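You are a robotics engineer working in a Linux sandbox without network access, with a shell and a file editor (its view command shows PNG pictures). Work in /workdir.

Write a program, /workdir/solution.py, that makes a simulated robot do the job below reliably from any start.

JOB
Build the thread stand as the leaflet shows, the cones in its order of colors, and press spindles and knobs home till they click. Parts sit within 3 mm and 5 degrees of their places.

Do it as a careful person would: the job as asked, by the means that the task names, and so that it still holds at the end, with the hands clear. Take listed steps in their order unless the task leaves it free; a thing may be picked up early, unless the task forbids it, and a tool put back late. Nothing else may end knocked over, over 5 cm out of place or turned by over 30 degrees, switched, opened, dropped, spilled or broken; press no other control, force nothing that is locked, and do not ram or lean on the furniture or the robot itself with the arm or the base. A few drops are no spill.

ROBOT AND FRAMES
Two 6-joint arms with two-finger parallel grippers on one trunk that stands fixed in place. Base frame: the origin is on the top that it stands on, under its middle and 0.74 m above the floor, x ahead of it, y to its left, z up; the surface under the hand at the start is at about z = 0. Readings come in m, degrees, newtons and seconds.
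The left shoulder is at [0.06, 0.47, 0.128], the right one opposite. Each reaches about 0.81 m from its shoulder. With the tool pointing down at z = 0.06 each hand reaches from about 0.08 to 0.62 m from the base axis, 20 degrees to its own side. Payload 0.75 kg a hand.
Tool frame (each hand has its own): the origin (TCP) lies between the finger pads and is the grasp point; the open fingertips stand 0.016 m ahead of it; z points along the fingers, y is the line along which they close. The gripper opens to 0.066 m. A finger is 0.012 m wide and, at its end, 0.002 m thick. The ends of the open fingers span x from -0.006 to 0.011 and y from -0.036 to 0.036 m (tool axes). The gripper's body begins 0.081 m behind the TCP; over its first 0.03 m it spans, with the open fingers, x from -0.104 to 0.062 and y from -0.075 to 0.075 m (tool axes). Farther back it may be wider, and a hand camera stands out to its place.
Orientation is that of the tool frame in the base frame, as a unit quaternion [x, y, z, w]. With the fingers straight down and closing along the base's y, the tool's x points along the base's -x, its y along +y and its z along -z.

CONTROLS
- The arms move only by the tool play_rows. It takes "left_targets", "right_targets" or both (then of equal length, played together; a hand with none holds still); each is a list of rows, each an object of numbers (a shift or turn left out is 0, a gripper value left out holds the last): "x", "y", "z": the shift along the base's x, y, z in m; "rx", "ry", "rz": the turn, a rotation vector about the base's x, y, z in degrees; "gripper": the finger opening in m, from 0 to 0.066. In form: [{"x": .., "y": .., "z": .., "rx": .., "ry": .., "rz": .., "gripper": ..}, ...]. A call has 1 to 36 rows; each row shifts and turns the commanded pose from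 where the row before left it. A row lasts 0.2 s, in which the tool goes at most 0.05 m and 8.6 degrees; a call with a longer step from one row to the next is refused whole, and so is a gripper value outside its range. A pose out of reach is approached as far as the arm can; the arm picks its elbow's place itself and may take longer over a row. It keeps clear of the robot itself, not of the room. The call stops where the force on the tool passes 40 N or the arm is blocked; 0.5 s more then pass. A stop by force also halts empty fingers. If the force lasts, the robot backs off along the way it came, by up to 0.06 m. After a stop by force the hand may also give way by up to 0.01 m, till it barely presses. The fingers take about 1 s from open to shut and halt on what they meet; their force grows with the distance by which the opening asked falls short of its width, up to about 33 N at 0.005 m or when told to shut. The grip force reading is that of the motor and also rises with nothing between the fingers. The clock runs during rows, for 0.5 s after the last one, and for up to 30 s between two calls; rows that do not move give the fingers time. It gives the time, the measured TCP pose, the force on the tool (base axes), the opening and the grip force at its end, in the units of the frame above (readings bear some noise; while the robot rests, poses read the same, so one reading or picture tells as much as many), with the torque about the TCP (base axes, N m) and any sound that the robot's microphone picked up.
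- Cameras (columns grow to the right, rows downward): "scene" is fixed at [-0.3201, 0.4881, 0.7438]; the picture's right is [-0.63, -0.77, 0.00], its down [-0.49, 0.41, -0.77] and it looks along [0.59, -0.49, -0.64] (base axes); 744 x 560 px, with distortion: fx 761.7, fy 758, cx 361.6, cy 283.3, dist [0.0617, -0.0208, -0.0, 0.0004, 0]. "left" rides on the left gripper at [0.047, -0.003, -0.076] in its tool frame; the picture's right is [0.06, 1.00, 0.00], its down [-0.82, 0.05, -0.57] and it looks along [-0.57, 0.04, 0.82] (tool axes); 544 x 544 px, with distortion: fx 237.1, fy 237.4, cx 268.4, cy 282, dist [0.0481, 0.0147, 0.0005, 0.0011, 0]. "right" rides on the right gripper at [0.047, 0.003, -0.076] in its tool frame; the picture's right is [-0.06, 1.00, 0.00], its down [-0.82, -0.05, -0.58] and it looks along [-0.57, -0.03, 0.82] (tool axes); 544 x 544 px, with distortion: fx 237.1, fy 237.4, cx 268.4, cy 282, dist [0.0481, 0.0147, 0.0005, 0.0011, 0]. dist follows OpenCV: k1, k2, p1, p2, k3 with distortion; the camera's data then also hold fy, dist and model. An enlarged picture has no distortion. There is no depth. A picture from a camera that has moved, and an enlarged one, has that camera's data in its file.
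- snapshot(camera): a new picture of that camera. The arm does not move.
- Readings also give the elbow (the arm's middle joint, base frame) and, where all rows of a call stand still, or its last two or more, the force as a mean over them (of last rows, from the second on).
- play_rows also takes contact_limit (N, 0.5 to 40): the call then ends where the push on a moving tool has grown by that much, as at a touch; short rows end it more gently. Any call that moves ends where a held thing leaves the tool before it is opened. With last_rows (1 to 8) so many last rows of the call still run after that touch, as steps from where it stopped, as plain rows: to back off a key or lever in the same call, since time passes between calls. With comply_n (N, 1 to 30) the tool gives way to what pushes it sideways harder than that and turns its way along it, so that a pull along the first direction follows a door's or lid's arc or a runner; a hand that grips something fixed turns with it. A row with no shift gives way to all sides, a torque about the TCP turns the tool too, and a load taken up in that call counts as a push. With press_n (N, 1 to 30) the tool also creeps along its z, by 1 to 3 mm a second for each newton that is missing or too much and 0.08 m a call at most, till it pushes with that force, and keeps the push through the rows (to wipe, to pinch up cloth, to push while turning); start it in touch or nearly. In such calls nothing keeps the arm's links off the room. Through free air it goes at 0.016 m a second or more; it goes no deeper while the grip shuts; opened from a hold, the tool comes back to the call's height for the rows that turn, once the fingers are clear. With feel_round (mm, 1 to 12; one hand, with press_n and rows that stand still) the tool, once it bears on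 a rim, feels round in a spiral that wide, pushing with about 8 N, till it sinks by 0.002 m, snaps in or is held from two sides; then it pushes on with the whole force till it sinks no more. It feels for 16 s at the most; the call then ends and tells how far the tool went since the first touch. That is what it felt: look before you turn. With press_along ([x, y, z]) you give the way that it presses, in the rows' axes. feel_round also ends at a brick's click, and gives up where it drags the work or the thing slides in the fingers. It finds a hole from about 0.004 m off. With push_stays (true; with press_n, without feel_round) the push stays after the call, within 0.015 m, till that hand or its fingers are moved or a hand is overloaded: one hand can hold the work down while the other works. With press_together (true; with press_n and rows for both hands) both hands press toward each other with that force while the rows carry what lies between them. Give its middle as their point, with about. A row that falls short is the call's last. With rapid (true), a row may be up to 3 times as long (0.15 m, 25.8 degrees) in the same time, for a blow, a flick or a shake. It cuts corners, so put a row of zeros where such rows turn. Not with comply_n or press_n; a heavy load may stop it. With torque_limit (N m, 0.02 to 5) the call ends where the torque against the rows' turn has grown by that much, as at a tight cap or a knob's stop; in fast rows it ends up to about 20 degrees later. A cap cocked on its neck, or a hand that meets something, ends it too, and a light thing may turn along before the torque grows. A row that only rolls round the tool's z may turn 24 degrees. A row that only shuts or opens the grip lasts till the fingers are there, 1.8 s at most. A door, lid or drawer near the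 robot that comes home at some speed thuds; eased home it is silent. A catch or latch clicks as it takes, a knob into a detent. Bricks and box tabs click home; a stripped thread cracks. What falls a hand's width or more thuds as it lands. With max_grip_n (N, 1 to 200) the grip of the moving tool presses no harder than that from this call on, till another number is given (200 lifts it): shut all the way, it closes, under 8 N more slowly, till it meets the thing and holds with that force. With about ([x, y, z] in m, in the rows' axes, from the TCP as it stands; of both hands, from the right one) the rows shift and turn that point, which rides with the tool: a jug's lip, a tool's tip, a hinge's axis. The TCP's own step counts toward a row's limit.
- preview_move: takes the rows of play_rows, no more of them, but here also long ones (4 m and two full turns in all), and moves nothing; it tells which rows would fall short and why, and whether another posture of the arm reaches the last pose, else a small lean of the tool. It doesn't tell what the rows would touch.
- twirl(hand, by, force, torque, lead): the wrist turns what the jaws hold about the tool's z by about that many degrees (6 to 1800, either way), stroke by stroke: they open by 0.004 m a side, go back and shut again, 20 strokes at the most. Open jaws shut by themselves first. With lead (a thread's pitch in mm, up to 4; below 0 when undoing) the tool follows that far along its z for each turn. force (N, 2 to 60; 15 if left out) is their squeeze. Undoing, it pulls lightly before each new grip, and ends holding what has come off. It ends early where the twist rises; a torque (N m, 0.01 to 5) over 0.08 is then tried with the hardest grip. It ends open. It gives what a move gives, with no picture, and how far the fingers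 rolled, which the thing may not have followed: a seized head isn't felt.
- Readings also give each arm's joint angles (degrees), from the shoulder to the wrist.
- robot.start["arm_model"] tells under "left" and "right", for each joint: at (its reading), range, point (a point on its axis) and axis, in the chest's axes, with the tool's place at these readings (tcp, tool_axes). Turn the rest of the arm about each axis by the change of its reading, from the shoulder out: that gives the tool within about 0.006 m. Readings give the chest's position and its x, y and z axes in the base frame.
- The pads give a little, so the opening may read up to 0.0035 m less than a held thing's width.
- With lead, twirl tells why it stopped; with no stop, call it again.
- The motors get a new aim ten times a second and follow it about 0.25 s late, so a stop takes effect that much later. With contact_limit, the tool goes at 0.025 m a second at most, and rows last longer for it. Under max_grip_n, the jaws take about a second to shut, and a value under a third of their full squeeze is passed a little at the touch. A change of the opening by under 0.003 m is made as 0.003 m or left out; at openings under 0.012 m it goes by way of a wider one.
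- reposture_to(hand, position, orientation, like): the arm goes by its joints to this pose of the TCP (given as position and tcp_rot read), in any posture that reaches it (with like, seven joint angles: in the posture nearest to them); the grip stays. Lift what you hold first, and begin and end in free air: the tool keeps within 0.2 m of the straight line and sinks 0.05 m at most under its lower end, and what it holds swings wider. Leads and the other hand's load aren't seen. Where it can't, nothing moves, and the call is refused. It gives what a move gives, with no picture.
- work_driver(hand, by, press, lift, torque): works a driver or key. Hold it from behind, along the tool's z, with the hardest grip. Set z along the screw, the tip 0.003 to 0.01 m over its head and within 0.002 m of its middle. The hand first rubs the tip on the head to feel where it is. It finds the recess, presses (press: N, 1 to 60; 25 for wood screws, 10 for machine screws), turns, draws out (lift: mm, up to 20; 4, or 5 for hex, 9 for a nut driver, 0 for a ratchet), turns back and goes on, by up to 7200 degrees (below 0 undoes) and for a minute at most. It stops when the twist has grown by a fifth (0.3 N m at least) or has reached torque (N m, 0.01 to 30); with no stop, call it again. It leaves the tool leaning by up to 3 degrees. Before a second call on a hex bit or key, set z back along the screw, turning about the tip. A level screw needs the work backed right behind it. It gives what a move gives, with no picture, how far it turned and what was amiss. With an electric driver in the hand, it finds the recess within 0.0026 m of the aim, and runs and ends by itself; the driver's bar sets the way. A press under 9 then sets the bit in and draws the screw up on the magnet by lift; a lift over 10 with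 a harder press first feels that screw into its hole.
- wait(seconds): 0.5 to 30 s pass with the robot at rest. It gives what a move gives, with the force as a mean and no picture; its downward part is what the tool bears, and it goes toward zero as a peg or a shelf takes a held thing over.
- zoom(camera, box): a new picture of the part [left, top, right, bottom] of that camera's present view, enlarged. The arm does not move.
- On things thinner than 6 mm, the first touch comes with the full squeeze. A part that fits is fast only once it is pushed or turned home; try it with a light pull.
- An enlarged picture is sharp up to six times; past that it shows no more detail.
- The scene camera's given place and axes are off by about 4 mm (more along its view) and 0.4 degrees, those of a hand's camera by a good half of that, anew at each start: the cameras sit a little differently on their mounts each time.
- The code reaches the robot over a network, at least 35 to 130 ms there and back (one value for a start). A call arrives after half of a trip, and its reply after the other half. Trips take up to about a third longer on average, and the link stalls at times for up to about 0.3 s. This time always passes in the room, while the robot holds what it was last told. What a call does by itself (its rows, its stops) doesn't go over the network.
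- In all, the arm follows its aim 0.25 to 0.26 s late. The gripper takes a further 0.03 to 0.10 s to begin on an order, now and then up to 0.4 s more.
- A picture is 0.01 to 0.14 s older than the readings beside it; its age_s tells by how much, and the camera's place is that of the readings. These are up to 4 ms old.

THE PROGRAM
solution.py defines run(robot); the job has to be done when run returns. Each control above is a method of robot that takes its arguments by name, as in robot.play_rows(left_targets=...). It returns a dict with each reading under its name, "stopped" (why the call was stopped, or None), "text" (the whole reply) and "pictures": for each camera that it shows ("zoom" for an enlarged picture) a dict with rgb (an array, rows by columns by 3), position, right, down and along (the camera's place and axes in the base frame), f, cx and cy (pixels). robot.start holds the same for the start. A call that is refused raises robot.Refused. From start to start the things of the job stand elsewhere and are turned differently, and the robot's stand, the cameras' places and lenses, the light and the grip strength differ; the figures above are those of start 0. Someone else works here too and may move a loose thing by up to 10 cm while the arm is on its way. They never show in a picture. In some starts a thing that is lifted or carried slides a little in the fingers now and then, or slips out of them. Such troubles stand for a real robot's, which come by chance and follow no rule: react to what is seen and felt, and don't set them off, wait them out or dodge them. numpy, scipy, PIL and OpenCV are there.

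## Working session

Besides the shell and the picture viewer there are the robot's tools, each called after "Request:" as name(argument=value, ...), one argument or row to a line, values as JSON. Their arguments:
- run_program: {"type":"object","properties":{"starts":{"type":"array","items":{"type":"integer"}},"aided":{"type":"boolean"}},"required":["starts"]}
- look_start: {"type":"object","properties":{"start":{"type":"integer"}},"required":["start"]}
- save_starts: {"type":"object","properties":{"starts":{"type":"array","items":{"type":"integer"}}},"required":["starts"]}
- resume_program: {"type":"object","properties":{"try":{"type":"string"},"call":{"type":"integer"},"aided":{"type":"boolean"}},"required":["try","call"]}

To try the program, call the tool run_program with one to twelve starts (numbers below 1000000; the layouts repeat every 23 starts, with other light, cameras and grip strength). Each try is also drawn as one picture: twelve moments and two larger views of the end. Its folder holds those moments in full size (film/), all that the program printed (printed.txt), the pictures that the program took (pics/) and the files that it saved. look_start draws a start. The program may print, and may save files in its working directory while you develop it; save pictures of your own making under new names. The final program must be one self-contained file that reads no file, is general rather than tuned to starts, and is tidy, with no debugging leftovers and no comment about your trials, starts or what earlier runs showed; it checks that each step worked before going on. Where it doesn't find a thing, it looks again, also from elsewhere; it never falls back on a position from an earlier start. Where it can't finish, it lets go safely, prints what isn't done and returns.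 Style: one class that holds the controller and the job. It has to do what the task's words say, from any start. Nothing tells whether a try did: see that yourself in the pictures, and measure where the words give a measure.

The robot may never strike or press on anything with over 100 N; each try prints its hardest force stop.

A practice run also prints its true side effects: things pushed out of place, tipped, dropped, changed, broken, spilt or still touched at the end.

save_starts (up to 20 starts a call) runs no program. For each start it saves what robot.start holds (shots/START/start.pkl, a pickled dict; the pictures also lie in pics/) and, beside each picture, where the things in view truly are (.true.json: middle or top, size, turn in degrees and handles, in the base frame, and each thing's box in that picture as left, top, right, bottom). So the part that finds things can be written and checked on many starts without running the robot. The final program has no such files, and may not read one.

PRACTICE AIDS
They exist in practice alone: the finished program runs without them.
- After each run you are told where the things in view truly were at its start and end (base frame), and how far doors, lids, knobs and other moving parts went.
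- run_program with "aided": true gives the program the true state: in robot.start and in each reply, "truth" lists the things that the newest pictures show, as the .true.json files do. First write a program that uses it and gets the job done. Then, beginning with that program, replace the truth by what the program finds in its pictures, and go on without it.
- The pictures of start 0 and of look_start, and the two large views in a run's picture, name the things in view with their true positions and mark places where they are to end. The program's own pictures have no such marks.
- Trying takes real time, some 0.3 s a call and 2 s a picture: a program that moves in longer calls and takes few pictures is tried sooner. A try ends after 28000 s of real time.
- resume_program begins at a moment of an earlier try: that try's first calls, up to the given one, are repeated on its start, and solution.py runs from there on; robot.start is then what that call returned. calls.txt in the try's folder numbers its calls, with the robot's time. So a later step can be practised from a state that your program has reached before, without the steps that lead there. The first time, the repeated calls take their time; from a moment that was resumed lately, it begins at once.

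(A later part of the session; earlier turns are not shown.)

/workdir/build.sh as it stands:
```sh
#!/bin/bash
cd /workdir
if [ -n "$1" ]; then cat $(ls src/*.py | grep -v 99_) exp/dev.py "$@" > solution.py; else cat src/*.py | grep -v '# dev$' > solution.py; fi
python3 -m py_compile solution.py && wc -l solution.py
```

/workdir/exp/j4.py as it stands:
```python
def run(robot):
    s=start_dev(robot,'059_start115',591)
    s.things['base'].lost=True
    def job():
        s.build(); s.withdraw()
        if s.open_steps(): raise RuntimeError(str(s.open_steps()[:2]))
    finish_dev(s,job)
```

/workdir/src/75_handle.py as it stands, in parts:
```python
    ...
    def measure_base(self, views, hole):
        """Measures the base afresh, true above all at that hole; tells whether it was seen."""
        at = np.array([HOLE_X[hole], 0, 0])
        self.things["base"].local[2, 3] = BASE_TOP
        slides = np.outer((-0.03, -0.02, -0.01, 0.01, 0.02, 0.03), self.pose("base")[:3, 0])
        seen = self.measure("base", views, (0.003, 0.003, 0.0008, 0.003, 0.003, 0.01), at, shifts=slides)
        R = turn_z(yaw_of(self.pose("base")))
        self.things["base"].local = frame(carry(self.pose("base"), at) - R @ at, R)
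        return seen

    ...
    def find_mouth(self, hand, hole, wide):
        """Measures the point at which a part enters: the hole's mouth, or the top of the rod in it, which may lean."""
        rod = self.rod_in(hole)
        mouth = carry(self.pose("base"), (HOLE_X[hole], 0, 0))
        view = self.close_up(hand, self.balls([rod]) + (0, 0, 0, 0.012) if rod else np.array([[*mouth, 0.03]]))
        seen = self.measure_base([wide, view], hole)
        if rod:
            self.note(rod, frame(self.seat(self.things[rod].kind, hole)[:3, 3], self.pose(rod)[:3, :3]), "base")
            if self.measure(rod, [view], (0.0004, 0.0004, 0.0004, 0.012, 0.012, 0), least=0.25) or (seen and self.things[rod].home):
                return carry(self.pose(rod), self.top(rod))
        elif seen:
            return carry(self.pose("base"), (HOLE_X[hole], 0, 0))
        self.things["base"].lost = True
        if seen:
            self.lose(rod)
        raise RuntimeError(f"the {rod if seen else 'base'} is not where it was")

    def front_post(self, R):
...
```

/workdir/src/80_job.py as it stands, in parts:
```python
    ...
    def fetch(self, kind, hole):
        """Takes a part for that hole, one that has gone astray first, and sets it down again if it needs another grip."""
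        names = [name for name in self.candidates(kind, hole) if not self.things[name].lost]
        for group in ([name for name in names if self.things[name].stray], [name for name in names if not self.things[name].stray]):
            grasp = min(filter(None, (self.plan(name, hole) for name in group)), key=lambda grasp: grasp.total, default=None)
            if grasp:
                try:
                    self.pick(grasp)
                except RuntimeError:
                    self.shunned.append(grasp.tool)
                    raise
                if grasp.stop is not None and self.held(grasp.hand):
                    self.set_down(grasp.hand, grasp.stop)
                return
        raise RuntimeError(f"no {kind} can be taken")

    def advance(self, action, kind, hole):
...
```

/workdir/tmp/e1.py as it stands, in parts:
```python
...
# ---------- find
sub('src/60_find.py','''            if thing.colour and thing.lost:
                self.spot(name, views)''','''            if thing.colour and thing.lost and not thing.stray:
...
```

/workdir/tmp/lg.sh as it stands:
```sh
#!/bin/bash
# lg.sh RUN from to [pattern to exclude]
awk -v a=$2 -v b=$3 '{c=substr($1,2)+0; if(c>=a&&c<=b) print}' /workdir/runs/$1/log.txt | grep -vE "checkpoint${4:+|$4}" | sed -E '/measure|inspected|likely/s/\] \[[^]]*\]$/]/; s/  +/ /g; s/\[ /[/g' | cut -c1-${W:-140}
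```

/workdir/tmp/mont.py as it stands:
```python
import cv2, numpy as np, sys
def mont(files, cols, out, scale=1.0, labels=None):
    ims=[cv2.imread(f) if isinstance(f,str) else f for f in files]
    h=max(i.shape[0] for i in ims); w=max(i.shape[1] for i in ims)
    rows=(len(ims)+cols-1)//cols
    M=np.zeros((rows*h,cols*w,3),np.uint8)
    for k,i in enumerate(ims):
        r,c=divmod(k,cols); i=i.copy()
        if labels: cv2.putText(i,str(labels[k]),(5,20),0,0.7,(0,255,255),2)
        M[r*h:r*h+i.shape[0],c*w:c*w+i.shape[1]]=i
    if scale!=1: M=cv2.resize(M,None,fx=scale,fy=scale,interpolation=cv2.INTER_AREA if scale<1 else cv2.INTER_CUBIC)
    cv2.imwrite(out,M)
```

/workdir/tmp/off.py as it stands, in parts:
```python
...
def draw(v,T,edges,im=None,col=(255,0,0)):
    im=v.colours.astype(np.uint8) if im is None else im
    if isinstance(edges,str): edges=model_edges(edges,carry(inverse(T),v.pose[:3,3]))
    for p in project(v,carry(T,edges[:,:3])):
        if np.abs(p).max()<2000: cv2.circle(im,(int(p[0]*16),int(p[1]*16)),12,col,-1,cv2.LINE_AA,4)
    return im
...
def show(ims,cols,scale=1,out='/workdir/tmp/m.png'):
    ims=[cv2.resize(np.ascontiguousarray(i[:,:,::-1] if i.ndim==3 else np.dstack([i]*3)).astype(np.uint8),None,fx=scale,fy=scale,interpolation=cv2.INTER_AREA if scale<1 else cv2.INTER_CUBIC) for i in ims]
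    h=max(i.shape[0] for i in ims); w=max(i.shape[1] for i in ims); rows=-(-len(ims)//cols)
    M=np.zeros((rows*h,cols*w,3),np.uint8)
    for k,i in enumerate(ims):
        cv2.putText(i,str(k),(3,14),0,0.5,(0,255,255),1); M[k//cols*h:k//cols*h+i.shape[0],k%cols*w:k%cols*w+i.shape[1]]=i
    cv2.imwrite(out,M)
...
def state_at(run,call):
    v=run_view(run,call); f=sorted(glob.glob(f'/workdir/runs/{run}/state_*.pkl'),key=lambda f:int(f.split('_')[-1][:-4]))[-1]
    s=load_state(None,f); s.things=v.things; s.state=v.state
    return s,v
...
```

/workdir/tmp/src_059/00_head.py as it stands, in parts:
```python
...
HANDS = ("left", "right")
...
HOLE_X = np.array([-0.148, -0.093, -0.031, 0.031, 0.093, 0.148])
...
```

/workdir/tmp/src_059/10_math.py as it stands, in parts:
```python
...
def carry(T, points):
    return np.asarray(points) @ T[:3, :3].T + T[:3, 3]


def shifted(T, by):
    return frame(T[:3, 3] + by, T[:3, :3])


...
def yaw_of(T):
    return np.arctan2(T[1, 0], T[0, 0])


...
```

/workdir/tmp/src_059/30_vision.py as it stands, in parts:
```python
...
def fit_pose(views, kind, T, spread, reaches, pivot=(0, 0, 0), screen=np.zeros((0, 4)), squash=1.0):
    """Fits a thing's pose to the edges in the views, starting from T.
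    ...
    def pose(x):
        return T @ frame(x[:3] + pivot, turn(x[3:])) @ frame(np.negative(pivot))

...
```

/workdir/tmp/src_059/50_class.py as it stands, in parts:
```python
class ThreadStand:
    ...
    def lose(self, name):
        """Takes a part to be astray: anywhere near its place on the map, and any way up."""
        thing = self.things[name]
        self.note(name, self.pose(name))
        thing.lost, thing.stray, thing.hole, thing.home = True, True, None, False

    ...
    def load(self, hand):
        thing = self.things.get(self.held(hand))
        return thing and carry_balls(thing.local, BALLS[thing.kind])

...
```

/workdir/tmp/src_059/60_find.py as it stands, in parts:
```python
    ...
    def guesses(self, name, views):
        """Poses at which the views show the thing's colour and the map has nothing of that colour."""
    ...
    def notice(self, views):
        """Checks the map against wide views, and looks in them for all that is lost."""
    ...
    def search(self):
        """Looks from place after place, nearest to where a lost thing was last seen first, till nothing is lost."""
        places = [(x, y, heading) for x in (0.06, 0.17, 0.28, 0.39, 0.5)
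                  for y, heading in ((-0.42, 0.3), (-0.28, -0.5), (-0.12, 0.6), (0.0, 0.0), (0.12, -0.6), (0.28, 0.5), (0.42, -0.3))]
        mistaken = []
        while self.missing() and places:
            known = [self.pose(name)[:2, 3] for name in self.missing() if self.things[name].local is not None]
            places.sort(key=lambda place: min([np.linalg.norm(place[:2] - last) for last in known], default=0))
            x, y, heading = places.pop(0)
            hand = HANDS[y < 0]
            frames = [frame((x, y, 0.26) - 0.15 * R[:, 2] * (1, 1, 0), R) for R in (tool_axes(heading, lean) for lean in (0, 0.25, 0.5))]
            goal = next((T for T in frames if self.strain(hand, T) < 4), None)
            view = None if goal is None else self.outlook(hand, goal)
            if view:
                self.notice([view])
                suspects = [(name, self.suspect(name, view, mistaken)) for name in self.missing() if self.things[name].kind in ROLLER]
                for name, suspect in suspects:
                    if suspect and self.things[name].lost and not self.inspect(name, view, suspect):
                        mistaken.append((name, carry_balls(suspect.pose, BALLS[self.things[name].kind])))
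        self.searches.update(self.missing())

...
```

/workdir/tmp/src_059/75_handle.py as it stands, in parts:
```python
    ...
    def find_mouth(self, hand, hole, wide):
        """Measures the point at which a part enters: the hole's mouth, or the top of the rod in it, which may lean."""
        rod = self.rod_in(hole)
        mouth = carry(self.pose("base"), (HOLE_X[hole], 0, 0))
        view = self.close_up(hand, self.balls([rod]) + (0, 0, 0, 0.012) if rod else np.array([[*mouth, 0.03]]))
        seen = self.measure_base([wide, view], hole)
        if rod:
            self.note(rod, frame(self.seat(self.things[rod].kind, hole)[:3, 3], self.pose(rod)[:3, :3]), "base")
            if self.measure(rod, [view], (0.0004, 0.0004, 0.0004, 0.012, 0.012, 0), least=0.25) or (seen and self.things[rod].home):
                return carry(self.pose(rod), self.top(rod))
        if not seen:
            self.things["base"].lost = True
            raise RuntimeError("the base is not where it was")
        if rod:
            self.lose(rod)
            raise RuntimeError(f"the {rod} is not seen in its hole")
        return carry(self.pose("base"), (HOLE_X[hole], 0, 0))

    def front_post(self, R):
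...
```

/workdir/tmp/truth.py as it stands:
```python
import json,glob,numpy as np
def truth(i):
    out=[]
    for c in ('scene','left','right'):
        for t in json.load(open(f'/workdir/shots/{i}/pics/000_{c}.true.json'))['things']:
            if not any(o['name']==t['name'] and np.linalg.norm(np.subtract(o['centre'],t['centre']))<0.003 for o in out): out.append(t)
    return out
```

```bash
cd /workdir && W=150 tmp/lg.sh 060_start115 591 752 "likely|no post can" | head -90
```

```text
[591 0s] set down bar [50. -210. 1.] [0. 0. 1.]
[594 915s] hold bar 0.88 158 moved [0.07 0.01 -0.04] [-0.02 -0.04 0.01] w 21.1
[596 920s] down at [50.05 -210.48 4.45]
[599 923s] measure bar 0.94 186 [0. -1.21 0.29] [0.25 0.39]
[603 933s] inspected post 2 1 0.27 [272.8 -176.54 90.83]
[604 933s] inspected post 2 1 0.38 [251.27 -4.37 29.59]
[605 933s] inspected post 2 1 0.21 [242.33 -24.92 117.72]
[606 933s] inspected post 2 1 0.41 [248.36 -6.2 43.03]
[609 949s] spotted base [275.15 -24.7 20.84] 0.75 187
[610 949s] inspected post 2 1 0.32 [260.95 -166.27 109.06]
[611 949s] inspected post 2 1 0.45 [276.81 -156.45 88.32]
[612 949s] inspected post 2 1 0.65 [248.17 -88.36 104.92]
[613 949s] inspected post 2 1 0.3 [238.45 -30.27 89.65]
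[616 958s] inspected post 2 2 0.3 [248.01 -89.74 106.65]
[619 966s] inspected post 2 3 0.23 [247.95 -91.63 119.22]
[622 976s] inspected post 2 1 0.16 [271.27 -174.28 129.39]
[623 976s] inspected post 2 1 0.21 [214.79 -162.17 37.36]
[624 976s] inspected post 2 1 0.26 [700.46 -384.52 30.75]
[627 983s] inspected post 2 1 0.4 [263.54 -157.27 72.7 ]
[628 983s] inspected post 2 1 0.35 [301.93 -10.25 64.78]
[629 983s] inspected post 2 1 0.36 [236.77 -33.77 26.55]
[632 991s] inspected post 2 1 0.35 [306.16 -34.58 33.72]
[633 991s] inspected post 2 1 0.32 [436.49 -3.09 50.09]
[634 991s] inspected post 2 1 0.37 [318.05 -55.67 127.92]
[637 999s] inspected post 2 1 0.11 [269.59 -171.56 112.59]
[638 999s] inspected post 2 1 0.31 [356.6 -93.01 65.55]
[639 999s] inspected post 2 1 0.39 [298.2 -124.47 84.86]
[640 999s] inspected post 2 1 0.33 [230.3 -85.36 75.58]
[643 1006s] inspected post 2 1 0.22 [381.61 -59.62 22.38]
[647 1016s] inspected post 2 1 0.45 [215.46 -2.33 85.64]
[648 1016s] inspected post 2 1 0.62 [290.15 -29.37 78.5 ]
[649 1016s] inspected post 2 1 0.34 [232.1 -52.44 35.1 ]
[653 1029s] inspected post 2 2 0.39 [250.52 -35.38 23.19]
[657 1041s] inspected post 2 3 0.4 [252.66 0.21 21.62]
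[660 1048s] inspected post 2 1 0.29 [437.61 -46.45 77.69]
[664 1059s] inspected post 2 1 0.21 [300.27 -84.29 19.49]
[665 1059s] inspected post 2 1 0.25 [197.95 6.43 103.31]
[666 1059s] inspected post 2 1 0.19 [198.57 47.05 98.02]
[669 1067s] inspected post 2 1 0.51 [168.36 -132.84 98.92]
[670 1067s] inspected post 2 1 0.4 [228.72 -83.06 30.75]
[673 1075s] inspected post 2 2 0.34 [249.42 -31.06 26.06]
[676 1082s] inspected post 2 3 0.33 [235.77 -4.58 26.07]
[679 1089s] inspected post 2 1 0.32 [442.68 -21.86 74.19]
[680 1089s] inspected post 2 1 0.24 [442.1 -54.01 83.87]
[681 1089s] inspected post 2 1 0.27 [447.83 -13.59 22.31]
[684 1097s] inspected post 2 1 0.31 [265.26 -161.07 119.29]
[685 1097s] inspected post 2 1 0.07 [222.99 -232.33 75.17]
[686 1097s] inspected post 2 1 0.37 [673.22 -395.97 46.52]
[687 1097s] inspected post 2 1 0.35 [217.63 -158.89 24.58]
[692 1108s] inspected post 2 1 0.34 [459.05 -171.23 42.06]
[696 1117s] inspected post 2 1 0.76 [326.88 35.68 58.84]
[700 1128s] inspected post 2 2 0.31 [323.29 40.64 58.83]
[704 1140s] inspected post 2 3 0.27 [307.16 42.89 27.77]
[711 1158s] inspected post 2 1 0.71 [242.09 122.6 92.68]
[714 1163s] inspected post 2 2 0.38 [242.2 122.58 98.25]
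[717 1170s] inspected post 2 3 0.27 [243.08 125.23 136.72]
[720 1178s] inspected post 2 1 0.37 [241.34 41.24 24.06]
[721 1178s] inspected post 2 1 0.16 [215.86 19.64 113.68]
[722 1178s] inspected post 2 1 0.16 [297.73 100.29 66.11]
[725 1184s] inspected post 2 1 0.31 [313.71 -20.6 82.57]
[726 1184s] inspected post 2 1 0.43 [319.6 108.98 94.76]
[727 1184s] inspected post 2 1 0.34 [310.66 42.66 37.33]
[730 1191s] inspected post 2 2 0.21 [318.24 103.8 83.16]
[739 1215s] inspected post 2 1 0.3 [271.03 -165.87 89. ]
[740 1215s] inspected post 2 1 0.6 [229.28 12.82 36.27]
[741 1215s] inspected post 2 1 0.22 [333.7 85.59 52.95]
[742 1215s] inspected post 2 1 0.26 [314.33 -124.2 61.14]
[746 1229s] inspected post 2 2 0.39 [232.58 13.86 31.8 ]
[749 1235s] inspected post 2 3 0.49 [236.86 -4.75 24.62]
[752 1250s] GAVE UP: [('fit', 'post', 5), ('fit', 'bar', 0)]
```

```bash
cd /workdir && cat > tmp/t_spotbase.py <<'EOF'
import sys; sys.path.insert(0,'/workdir/tmp')
from off import *
run='060_start115'
M=pickle.load(open(f'/workdir/runs/{run}/meta.pkl','rb'))
ims=[]
for c in [k for k in M if M[k]['f']<275 and k>600][:12]:
    s,v=state_at(run,c); s.things['base'].lost=True
    screen=s.screen('base'); out=[]
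    true=shifted(s.pose('base'),(1.8e-3,0.030,0))
    for T in s.guesses('base',[v])[:6]+[s.pose('base'),true]:
        f=fit_pose([v],'base',T,(0.008,0.008,0.001,0,0,0.04),(0.008,0.004,0.002,0.001),screen=screen)
        out.append(f"({f.pose[0,3]*1e3:.0f},{f.pose[1,3]*1e3:.0f},{np.degrees(yaw_of(f.pose)):.0f}) {f.share:.2f}/{f.count} s{np.sqrt(f.cover[0,0])*1e3:.1f}")
    print(c,' | '.join(out))
    ims.append(draw(v,s.pose('base'),'base',v.rgb.copy()))
show(ims[:6],3,0.8)
EOF
python3 tmp/t_spotbase.py
```

```text
602 (276,-24,-93) 0.62/166 s0.3 | (277,1,-93) 0.62/219 s0.1
609 (275,-25,-93) 0.75/187 s0.3 | (276,1,-93) 0.87/223 s0.1
615 (275,-24,-93) 0.54/87 s0.4 | (277,2,-93) 0.70/118 s0.2
618 (275,-25,-93) 0.54/112 s0.4 | (277,1,-93) 0.68/140 s0.2
621 (274,-25,-93) 0.42/35 s0.4 | (275,1,-93) 0.86/57 s0.3
626 (275,-24,-93) 0.59/125 s0.4 | (277,2,-93) 0.68/149 s0.1
631 (275,-29,-93) 0.77/143 s0.6 | (276,1,-93) 0.75/176 s0.2
636 (274,-24,-93) 0.55/83 s0.4 | (275,2,-93) 0.79/110 s0.3
642 (275,-25,-93) 0.00/0 s8.0 | (277,5,-93) 0.00/0 s8.0
646 (275,-27,-93) 0.70/152 s0.6 | (276,2,-93) 0.64/174 s0.3
652 (275,-24,-93) 0.62/164 s0.3 | (277,2,-93) 0.77/207 s0.1
656 (275,-26,-93) 0.79/213 s0.2 | (277,2,-93) 0.85/265 s0.1
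```

View /workdir/tmp/m.png

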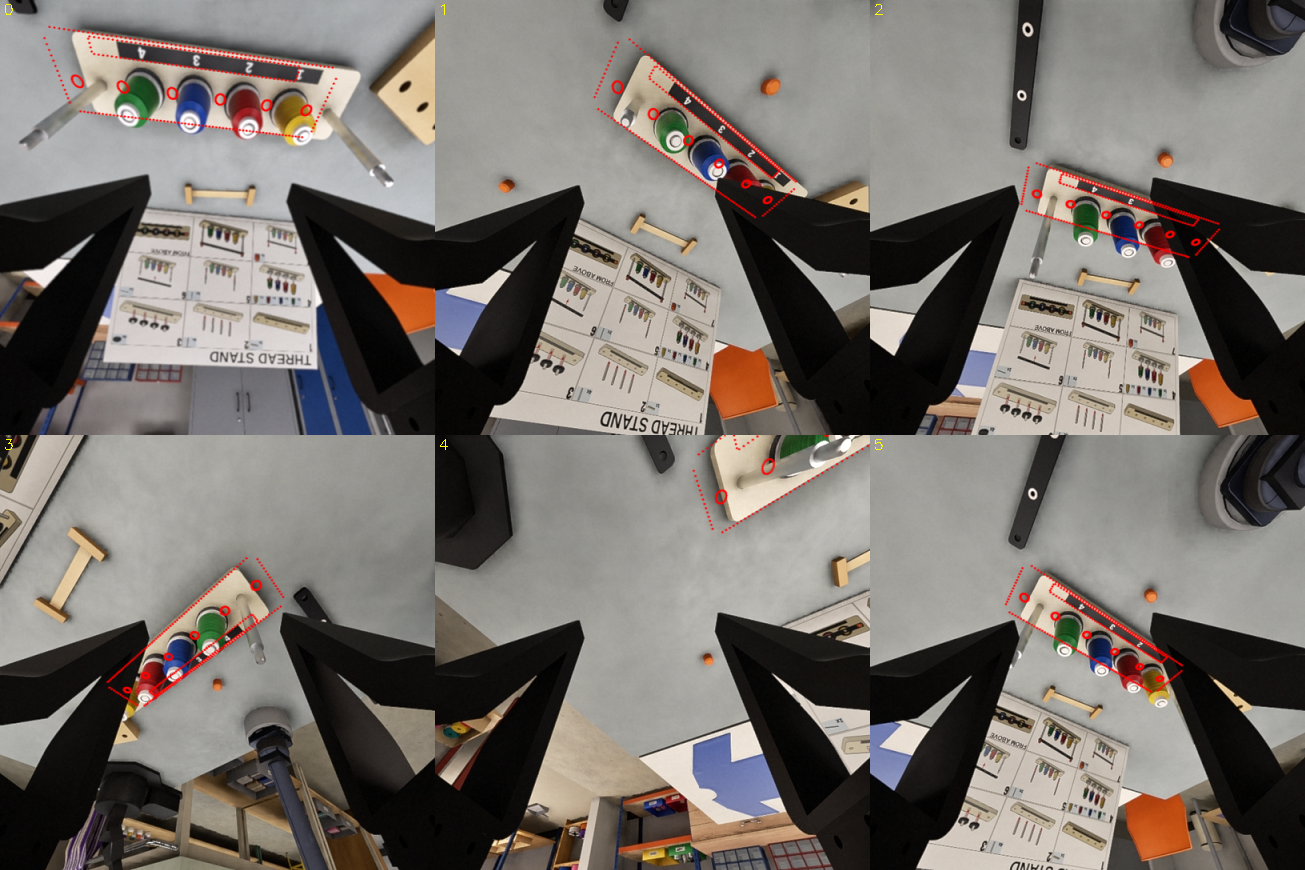

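```bash
cd /workdir && python3 - <<'EOF'
p='src/75_handle.py'; s=open(p).read()
s=s.replace('''        elif seen:
            return carry(self.pose("base"), (HOLE_X[hole], 0, 0))
        self.things["base"].lost = True
        if seen:
            self.lose(rod)
        raise RuntimeError(f"the {rod if seen else 'base'} is not where it was")
''','''        if not seen:
            self.things["base"].lost = True
            raise RuntimeError("the base is not where it was")
        if rod:
            self.lose(rod)
            raise RuntimeError(f"the {rod} is not seen in its hole")
        return carry(self.pose("base"), (HOLE_X[hole], 0, 0))
''')
s=s.replace('''        """Measures the base afresh, true above all at that hole; tells whether it was seen."""''',
'''        """Measures the base afresh, true above all at that hole; tells whether it was seen. A held bar hides too much of it to tell a slide."""''')
s=s.replace('''        slides = np.outer((-0.03, -0.02, -0.01, 0.01, 0.02, 0.03), self.pose("base")[:3, 0])
''','''        slides = () if self.things["bar"].on in HANDS else np.outer((-0.03, -0.02, -0.01, 0.01, 0.02, 0.03), self.pose("base")[:3, 0])
''')
open(p,'w').write(s)
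p='src/60_find.py'; s=open(p).read()
s=s.replace('''            if view:
                self.notice([view])
                suspects''','''            if view:
                self.notice([view])
                if not self.things["base"].lost:
                    self.measure_base([view], 2)
                suspects''')
open(p,'w').write(s)
p='src/80_job.py'; s=open(p).read()
s=s.replace('''                return
        raise RuntimeError(f"no {kind} can be taken")''','''                return
        for name in names:
            if self.things[name].stray and self.unrest > 2:
                self.lose(name)
        raise RuntimeError(f"no {kind} can be taken")''')
open(p,'w').write(s)
EOF
sed -i "/things\['base'\].lost=True/d" exp/j4.py && ./build.sh exp/j4.py && diff -r tmp/src_059 src
```

```text
2099 solution.py
diff -r tmp/src_059/60_find.py src/60_find.py
131a132,133
>                 if not self.things["base"].lost:
>                     self.measure_base([view], 2)
diff -r tmp/src_059/75_handle.py src/75_handle.py
11,12c11,12
<         thing = self.things[name]
<         fit, *others = (fit_pose(views, thing.kind, shifted(self.pose(name), shift), spread, (reach, reach / 2, 0.001, 0.0005), pivot, self.screen(name))
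---
>         thing, T = self.things[name], self.pose(name)
>         fit, *others = (fit_pose(views, thing.kind, shifted(T, shift), spread, (reach, reach / 2, 0.001, 0.0005), pivot, self.screen(name))
14c14,16
<         fit = max((other for other in others if other.count > fit.count + 8 and other.share > fit.share + 0.1), key=lambda other: other.count, default=fit)
---
>         others = [other for other, way in zip(others, (unit(shift) @ T[:3, :3] for shift in shifts))
>                   if other.count > 1.2 * fit.count + 8 and other.share > fit.share + 0.15 and way @ other.cover[:3, :3] @ way < 0.002 ** 2]
>         fit = max(others, key=lambda other: other.count, default=fit)
63c65
<         """Measures the base afresh, true above all at that hole; tells whether it was seen."""
---
>         """Measures the base afresh, true above all at that hole; tells whether it was seen. A held bar hides too much of it to tell a slide."""
66c68
<         slides = np.outer((-0.03, -0.02, -0.01, 0.01, 0.02, 0.03), self.pose("base")[:3, 0])
---
>         slides = () if self.things["bar"].on in HANDS else np.outer((-0.03, -0.02, -0.01, 0.01, 0.02, 0.03), self.pose("base")[:3, 0])
304c306
<         for _ in range(3):
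---
>         for resisted in (False, True, True):
310,311c312,313
<         if thing.kind in RODS and self.clicks == clicks and self.measure_hold(hand):
<             short = self.pose(name)[2, 3] - self.seat(thing.kind, hole)[2, 3]
---
>         if resisted and thing.kind in RODS and self.clicks == clicks and self.measure_hold(hand):
>             short, thing.local = self.pose(name)[2, 3] - self.seat(thing.kind, hole)[2, 3], hold
diff -r tmp/src_059/80_job.py src/80_job.py
40a41,43
>         for name in names:
>             if self.things[name].stray and self.unrest > 2:
>                 self.lose(name)
124c127
<         except RuntimeError as trouble:
---
>         except Exception as trouble:
```

Request:
resume_program(
  try="059_start115",
  call=591,
)

```text
start 115: the program ran to its end; ended at 1177 s after 172 calls; force stops 0; side effects: none; picture: runs/061_start115/film.png
truly, at the start (base frame, m): thread stand base middle [0.269, 0.007, 0.011], turned -92.0 degrees; felt pad middle [0.379, -0.1, 0.005], turned 95.0 degrees; embroidery cone middle [0.373, 0.015, 0.035], turned 2.0 degrees; felt pad middle [0.424, -0.404, 0.005], turned -24.0 degrees; embroidery cone middle [0.104, 0.11, 0.035], turned 20.0 degrees; felt pad middle [0.418, -0.273, 0.005], turned 145.0 degrees; embroidery cone middle [0.393, -0.185, 0.035], turned -100.0 degrees; felt pad middle [0.02, -0.132, 0.005], turned 139.0 degrees; embroidery cone middle [0.255, -0.258, 0.035], turned 167.0 degrees; thread guide bar middle [0.449, 0.023, 0.017], turned -87.0 degrees; guide post middle [0.281, 0.314, 0.091], turned -117.0 degrees; guide post middle [0.241, 0.233, 0.091], turned -117.0 degrees; spindle middle [0.242, 0.334, 0.053], turned -117.0 degrees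; spindle middle [0.222, 0.293, 0.053], turned -117.0 degrees; spindle middle [0.202, 0.253, 0.053], turned -117.0 degrees; spindle middle [0.261, 0.274, 0.053], turned -117.0 degrees
truly, at the end (base frame, m): thread stand base middle [0.269, 0.007, 0.011], turned -92.0 degrees; felt pad middle [0.272, -0.087, 0.026], turned 99.0 degrees; embroidery cone middle [0.279, 0.099, 0.066], turned 5.0 degrees; felt pad middle [0.277, 0.037, 0.026], turned -93.0 degrees; embroidery cone middle [0.276, 0.038, 0.066], turned 36.0 degrees; felt pad middle [0.274, -0.025, 0.026], turned 161.0 degrees; embroidery cone middle [0.275, -0.024, 0.066], turned -74.0 degrees; felt pad middle [0.279, 0.099, 0.026], turned -161.0 degrees; embroidery cone middle [0.273, -0.087, 0.066], turned -178.0 degrees; thread guide bar middle [0.275, 0.007, 0.161], turned 88.0 degrees; guide post middle [0.28, 0.155, 0.092], turned -136.0 degrees; guide post middle [0.27, -0.141, 0.092], turned 174.0 degrees; post knob middle [0.28, 0.155, 0.175], turned -14.0 degrees; post knob middle [0.27, -0.142, 0.175], turned 57.0 degrees; parts block middle [0.243, 0.284, 0.012], turned -116.0 degrees

finished calls 763 cpu 46
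```

```bash
cd /workdir && W=120 tmp/lg.sh 061_start115 591 700 "likely|pinch|width" | head -32; ./build.sh && grep -nE "LOG|VERBOSE|STOP_AT|CHECKPOINT|INFO|trace\b|# dev|open\(|pickle|truth" solution.py; python3 - <<'EOF'
import ast,re,collections
src=open('/workdir/solution.py').read(); t=ast.parse(src)
words=collections.Counter(re.findall(r'[A-Za-z_]\w*',src))
names=[n.name for n in ast.walk(t) if isinstance(n,(ast.FunctionDef,ast.ClassDef))]
for n in t.body:
    if isinstance(n,ast.Assign):
        names+=[x.id for x in ast.walk(n) if isinstance(x,ast.Name) and isinstance(x.ctx,ast.Store)]
print('unused',[n for n in names if words[n]<2])
for f in ast.walk(t):
    if isinstance(f,ast.FunctionDef):
        st={x.id for x in ast.walk(f) if isinstance(x,ast.Name) and isinstance(x.ctx,ast.Store)}|{a.arg for a in f.args.args}
        ld={x.id for x in ast.walk(f) if isinstance(x,ast.Name) and isinstance(x.ctx,ast.Load)}
        if st-ld-{'_','self'}: print(f.name,st-ld)
print(max(map(len,src.splitlines())), sum(len(l)>150 for l in src.splitlines()))
EOF
```

```text
[591 0s] set down bar [50. -210. 1.] [0. 0. 1.]
[594 915s] hold bar 0.87 157 moved [0.07 0. -0.05] [-0.01 -0.02 0.01] w 21.1
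[596 919s] down at [50.72 -210.22 4.18]
[599 921s] measure bar 0.94 185 [0.12 -0.99 0.22] [0.18 0.09]
[601 926s] measure base 0.74 186 [-0.12 1.2 -0.09] [0.01 -0.03]
[602 926s] inspected post 2 1 0.31 [261.12 -166.07 109.02]
[603 926s] inspected post 2 1 0.51 [267.26 -154.56 106.67]
[604 926s] inspected post 2 1 0.36 [251.45 -14.84 21.79]
[605 926s] inspected post 2 1 0.42 [247.61 -87.8 100.55]
[608 933s] inspected post 2 2 0.36 [263.24 -155.73 97.34]
[611 939s] inspected post 2 3 0.38 [264.3 -153.78 93.19]
[613 946s] measure base 0.89 57 [0.05 28.06 -0.08] [0.01 -0. ]
[614 946s] inspected post 2 1 0.4 [677.79 -399.16 45.36]
[615 946s] inspected post 2 1 0.28 [252.17 -164.39 86.78]
[617 952s] measure base 0.89 169 [1.57 0.72 -0.01] [0.01 -0.01]
[618 952s] inspected post 2 1 0.41 [228.63 -38.33 84.93]
[619 952s] inspected post 2 1 0.37 [238.49 -154.58 92.62]
[620 952s] inspected post 2 1 0.4 [248.01 -14.17 33.79]
[622 961s] measure base 0.93 192 [-0.15 -0.88 0.07] [0.08 0.06]
[623 961s] inspected post 2 1 0.38 [316.08 -38.72 104.76]
[624 961s] inspected post 2 1 0.38 [429.79 -15.38 72.45]
[625 961s] inspected post 2 1 0.29 [307.49 0.25 29.95]
[627 969s] measure base 0.87 115 [-0.94 0.79 -0.18] [0.01 -0.02]
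[628 969s] inspected post 2 1 0.98 [268.4 -146.22 93.33]
[631 976s] inspected post 2 2 0.82 [268.43 -146.19 91.75]
[634 984s] inspected post 2 3 0.87 [268.93 -145.66 91.69]
[634 984s] pick bar right lean 10 cost 0.7 gape 0.04 [0. 0. 40.]
[636 995s] measure bar 1.0 201 [1.48 -0.61 0.47] [0.13 0.09]
[639 997s] measure bar 0.93 183 [0.04 0.2 -0.17] [0.22 0.08]
[643 1002s] at grasp [-0.71 -0.2 -0.27]
[646 1005s] hold bar 0.93 168 moved [-0.25 -0.1 0.13] [-0.04 0.15 0.01] w 21.0
[646 1005s] mate bar 0 cost 0.0 0
1983 solution.py
unused ['__init__']
163 11
```

```bash
cd /workdir && cp solution.py tmp/final_v2.py && rm -rf tmp/src_062 && cp -r src tmp/src_062
```

```text
(no output)
```

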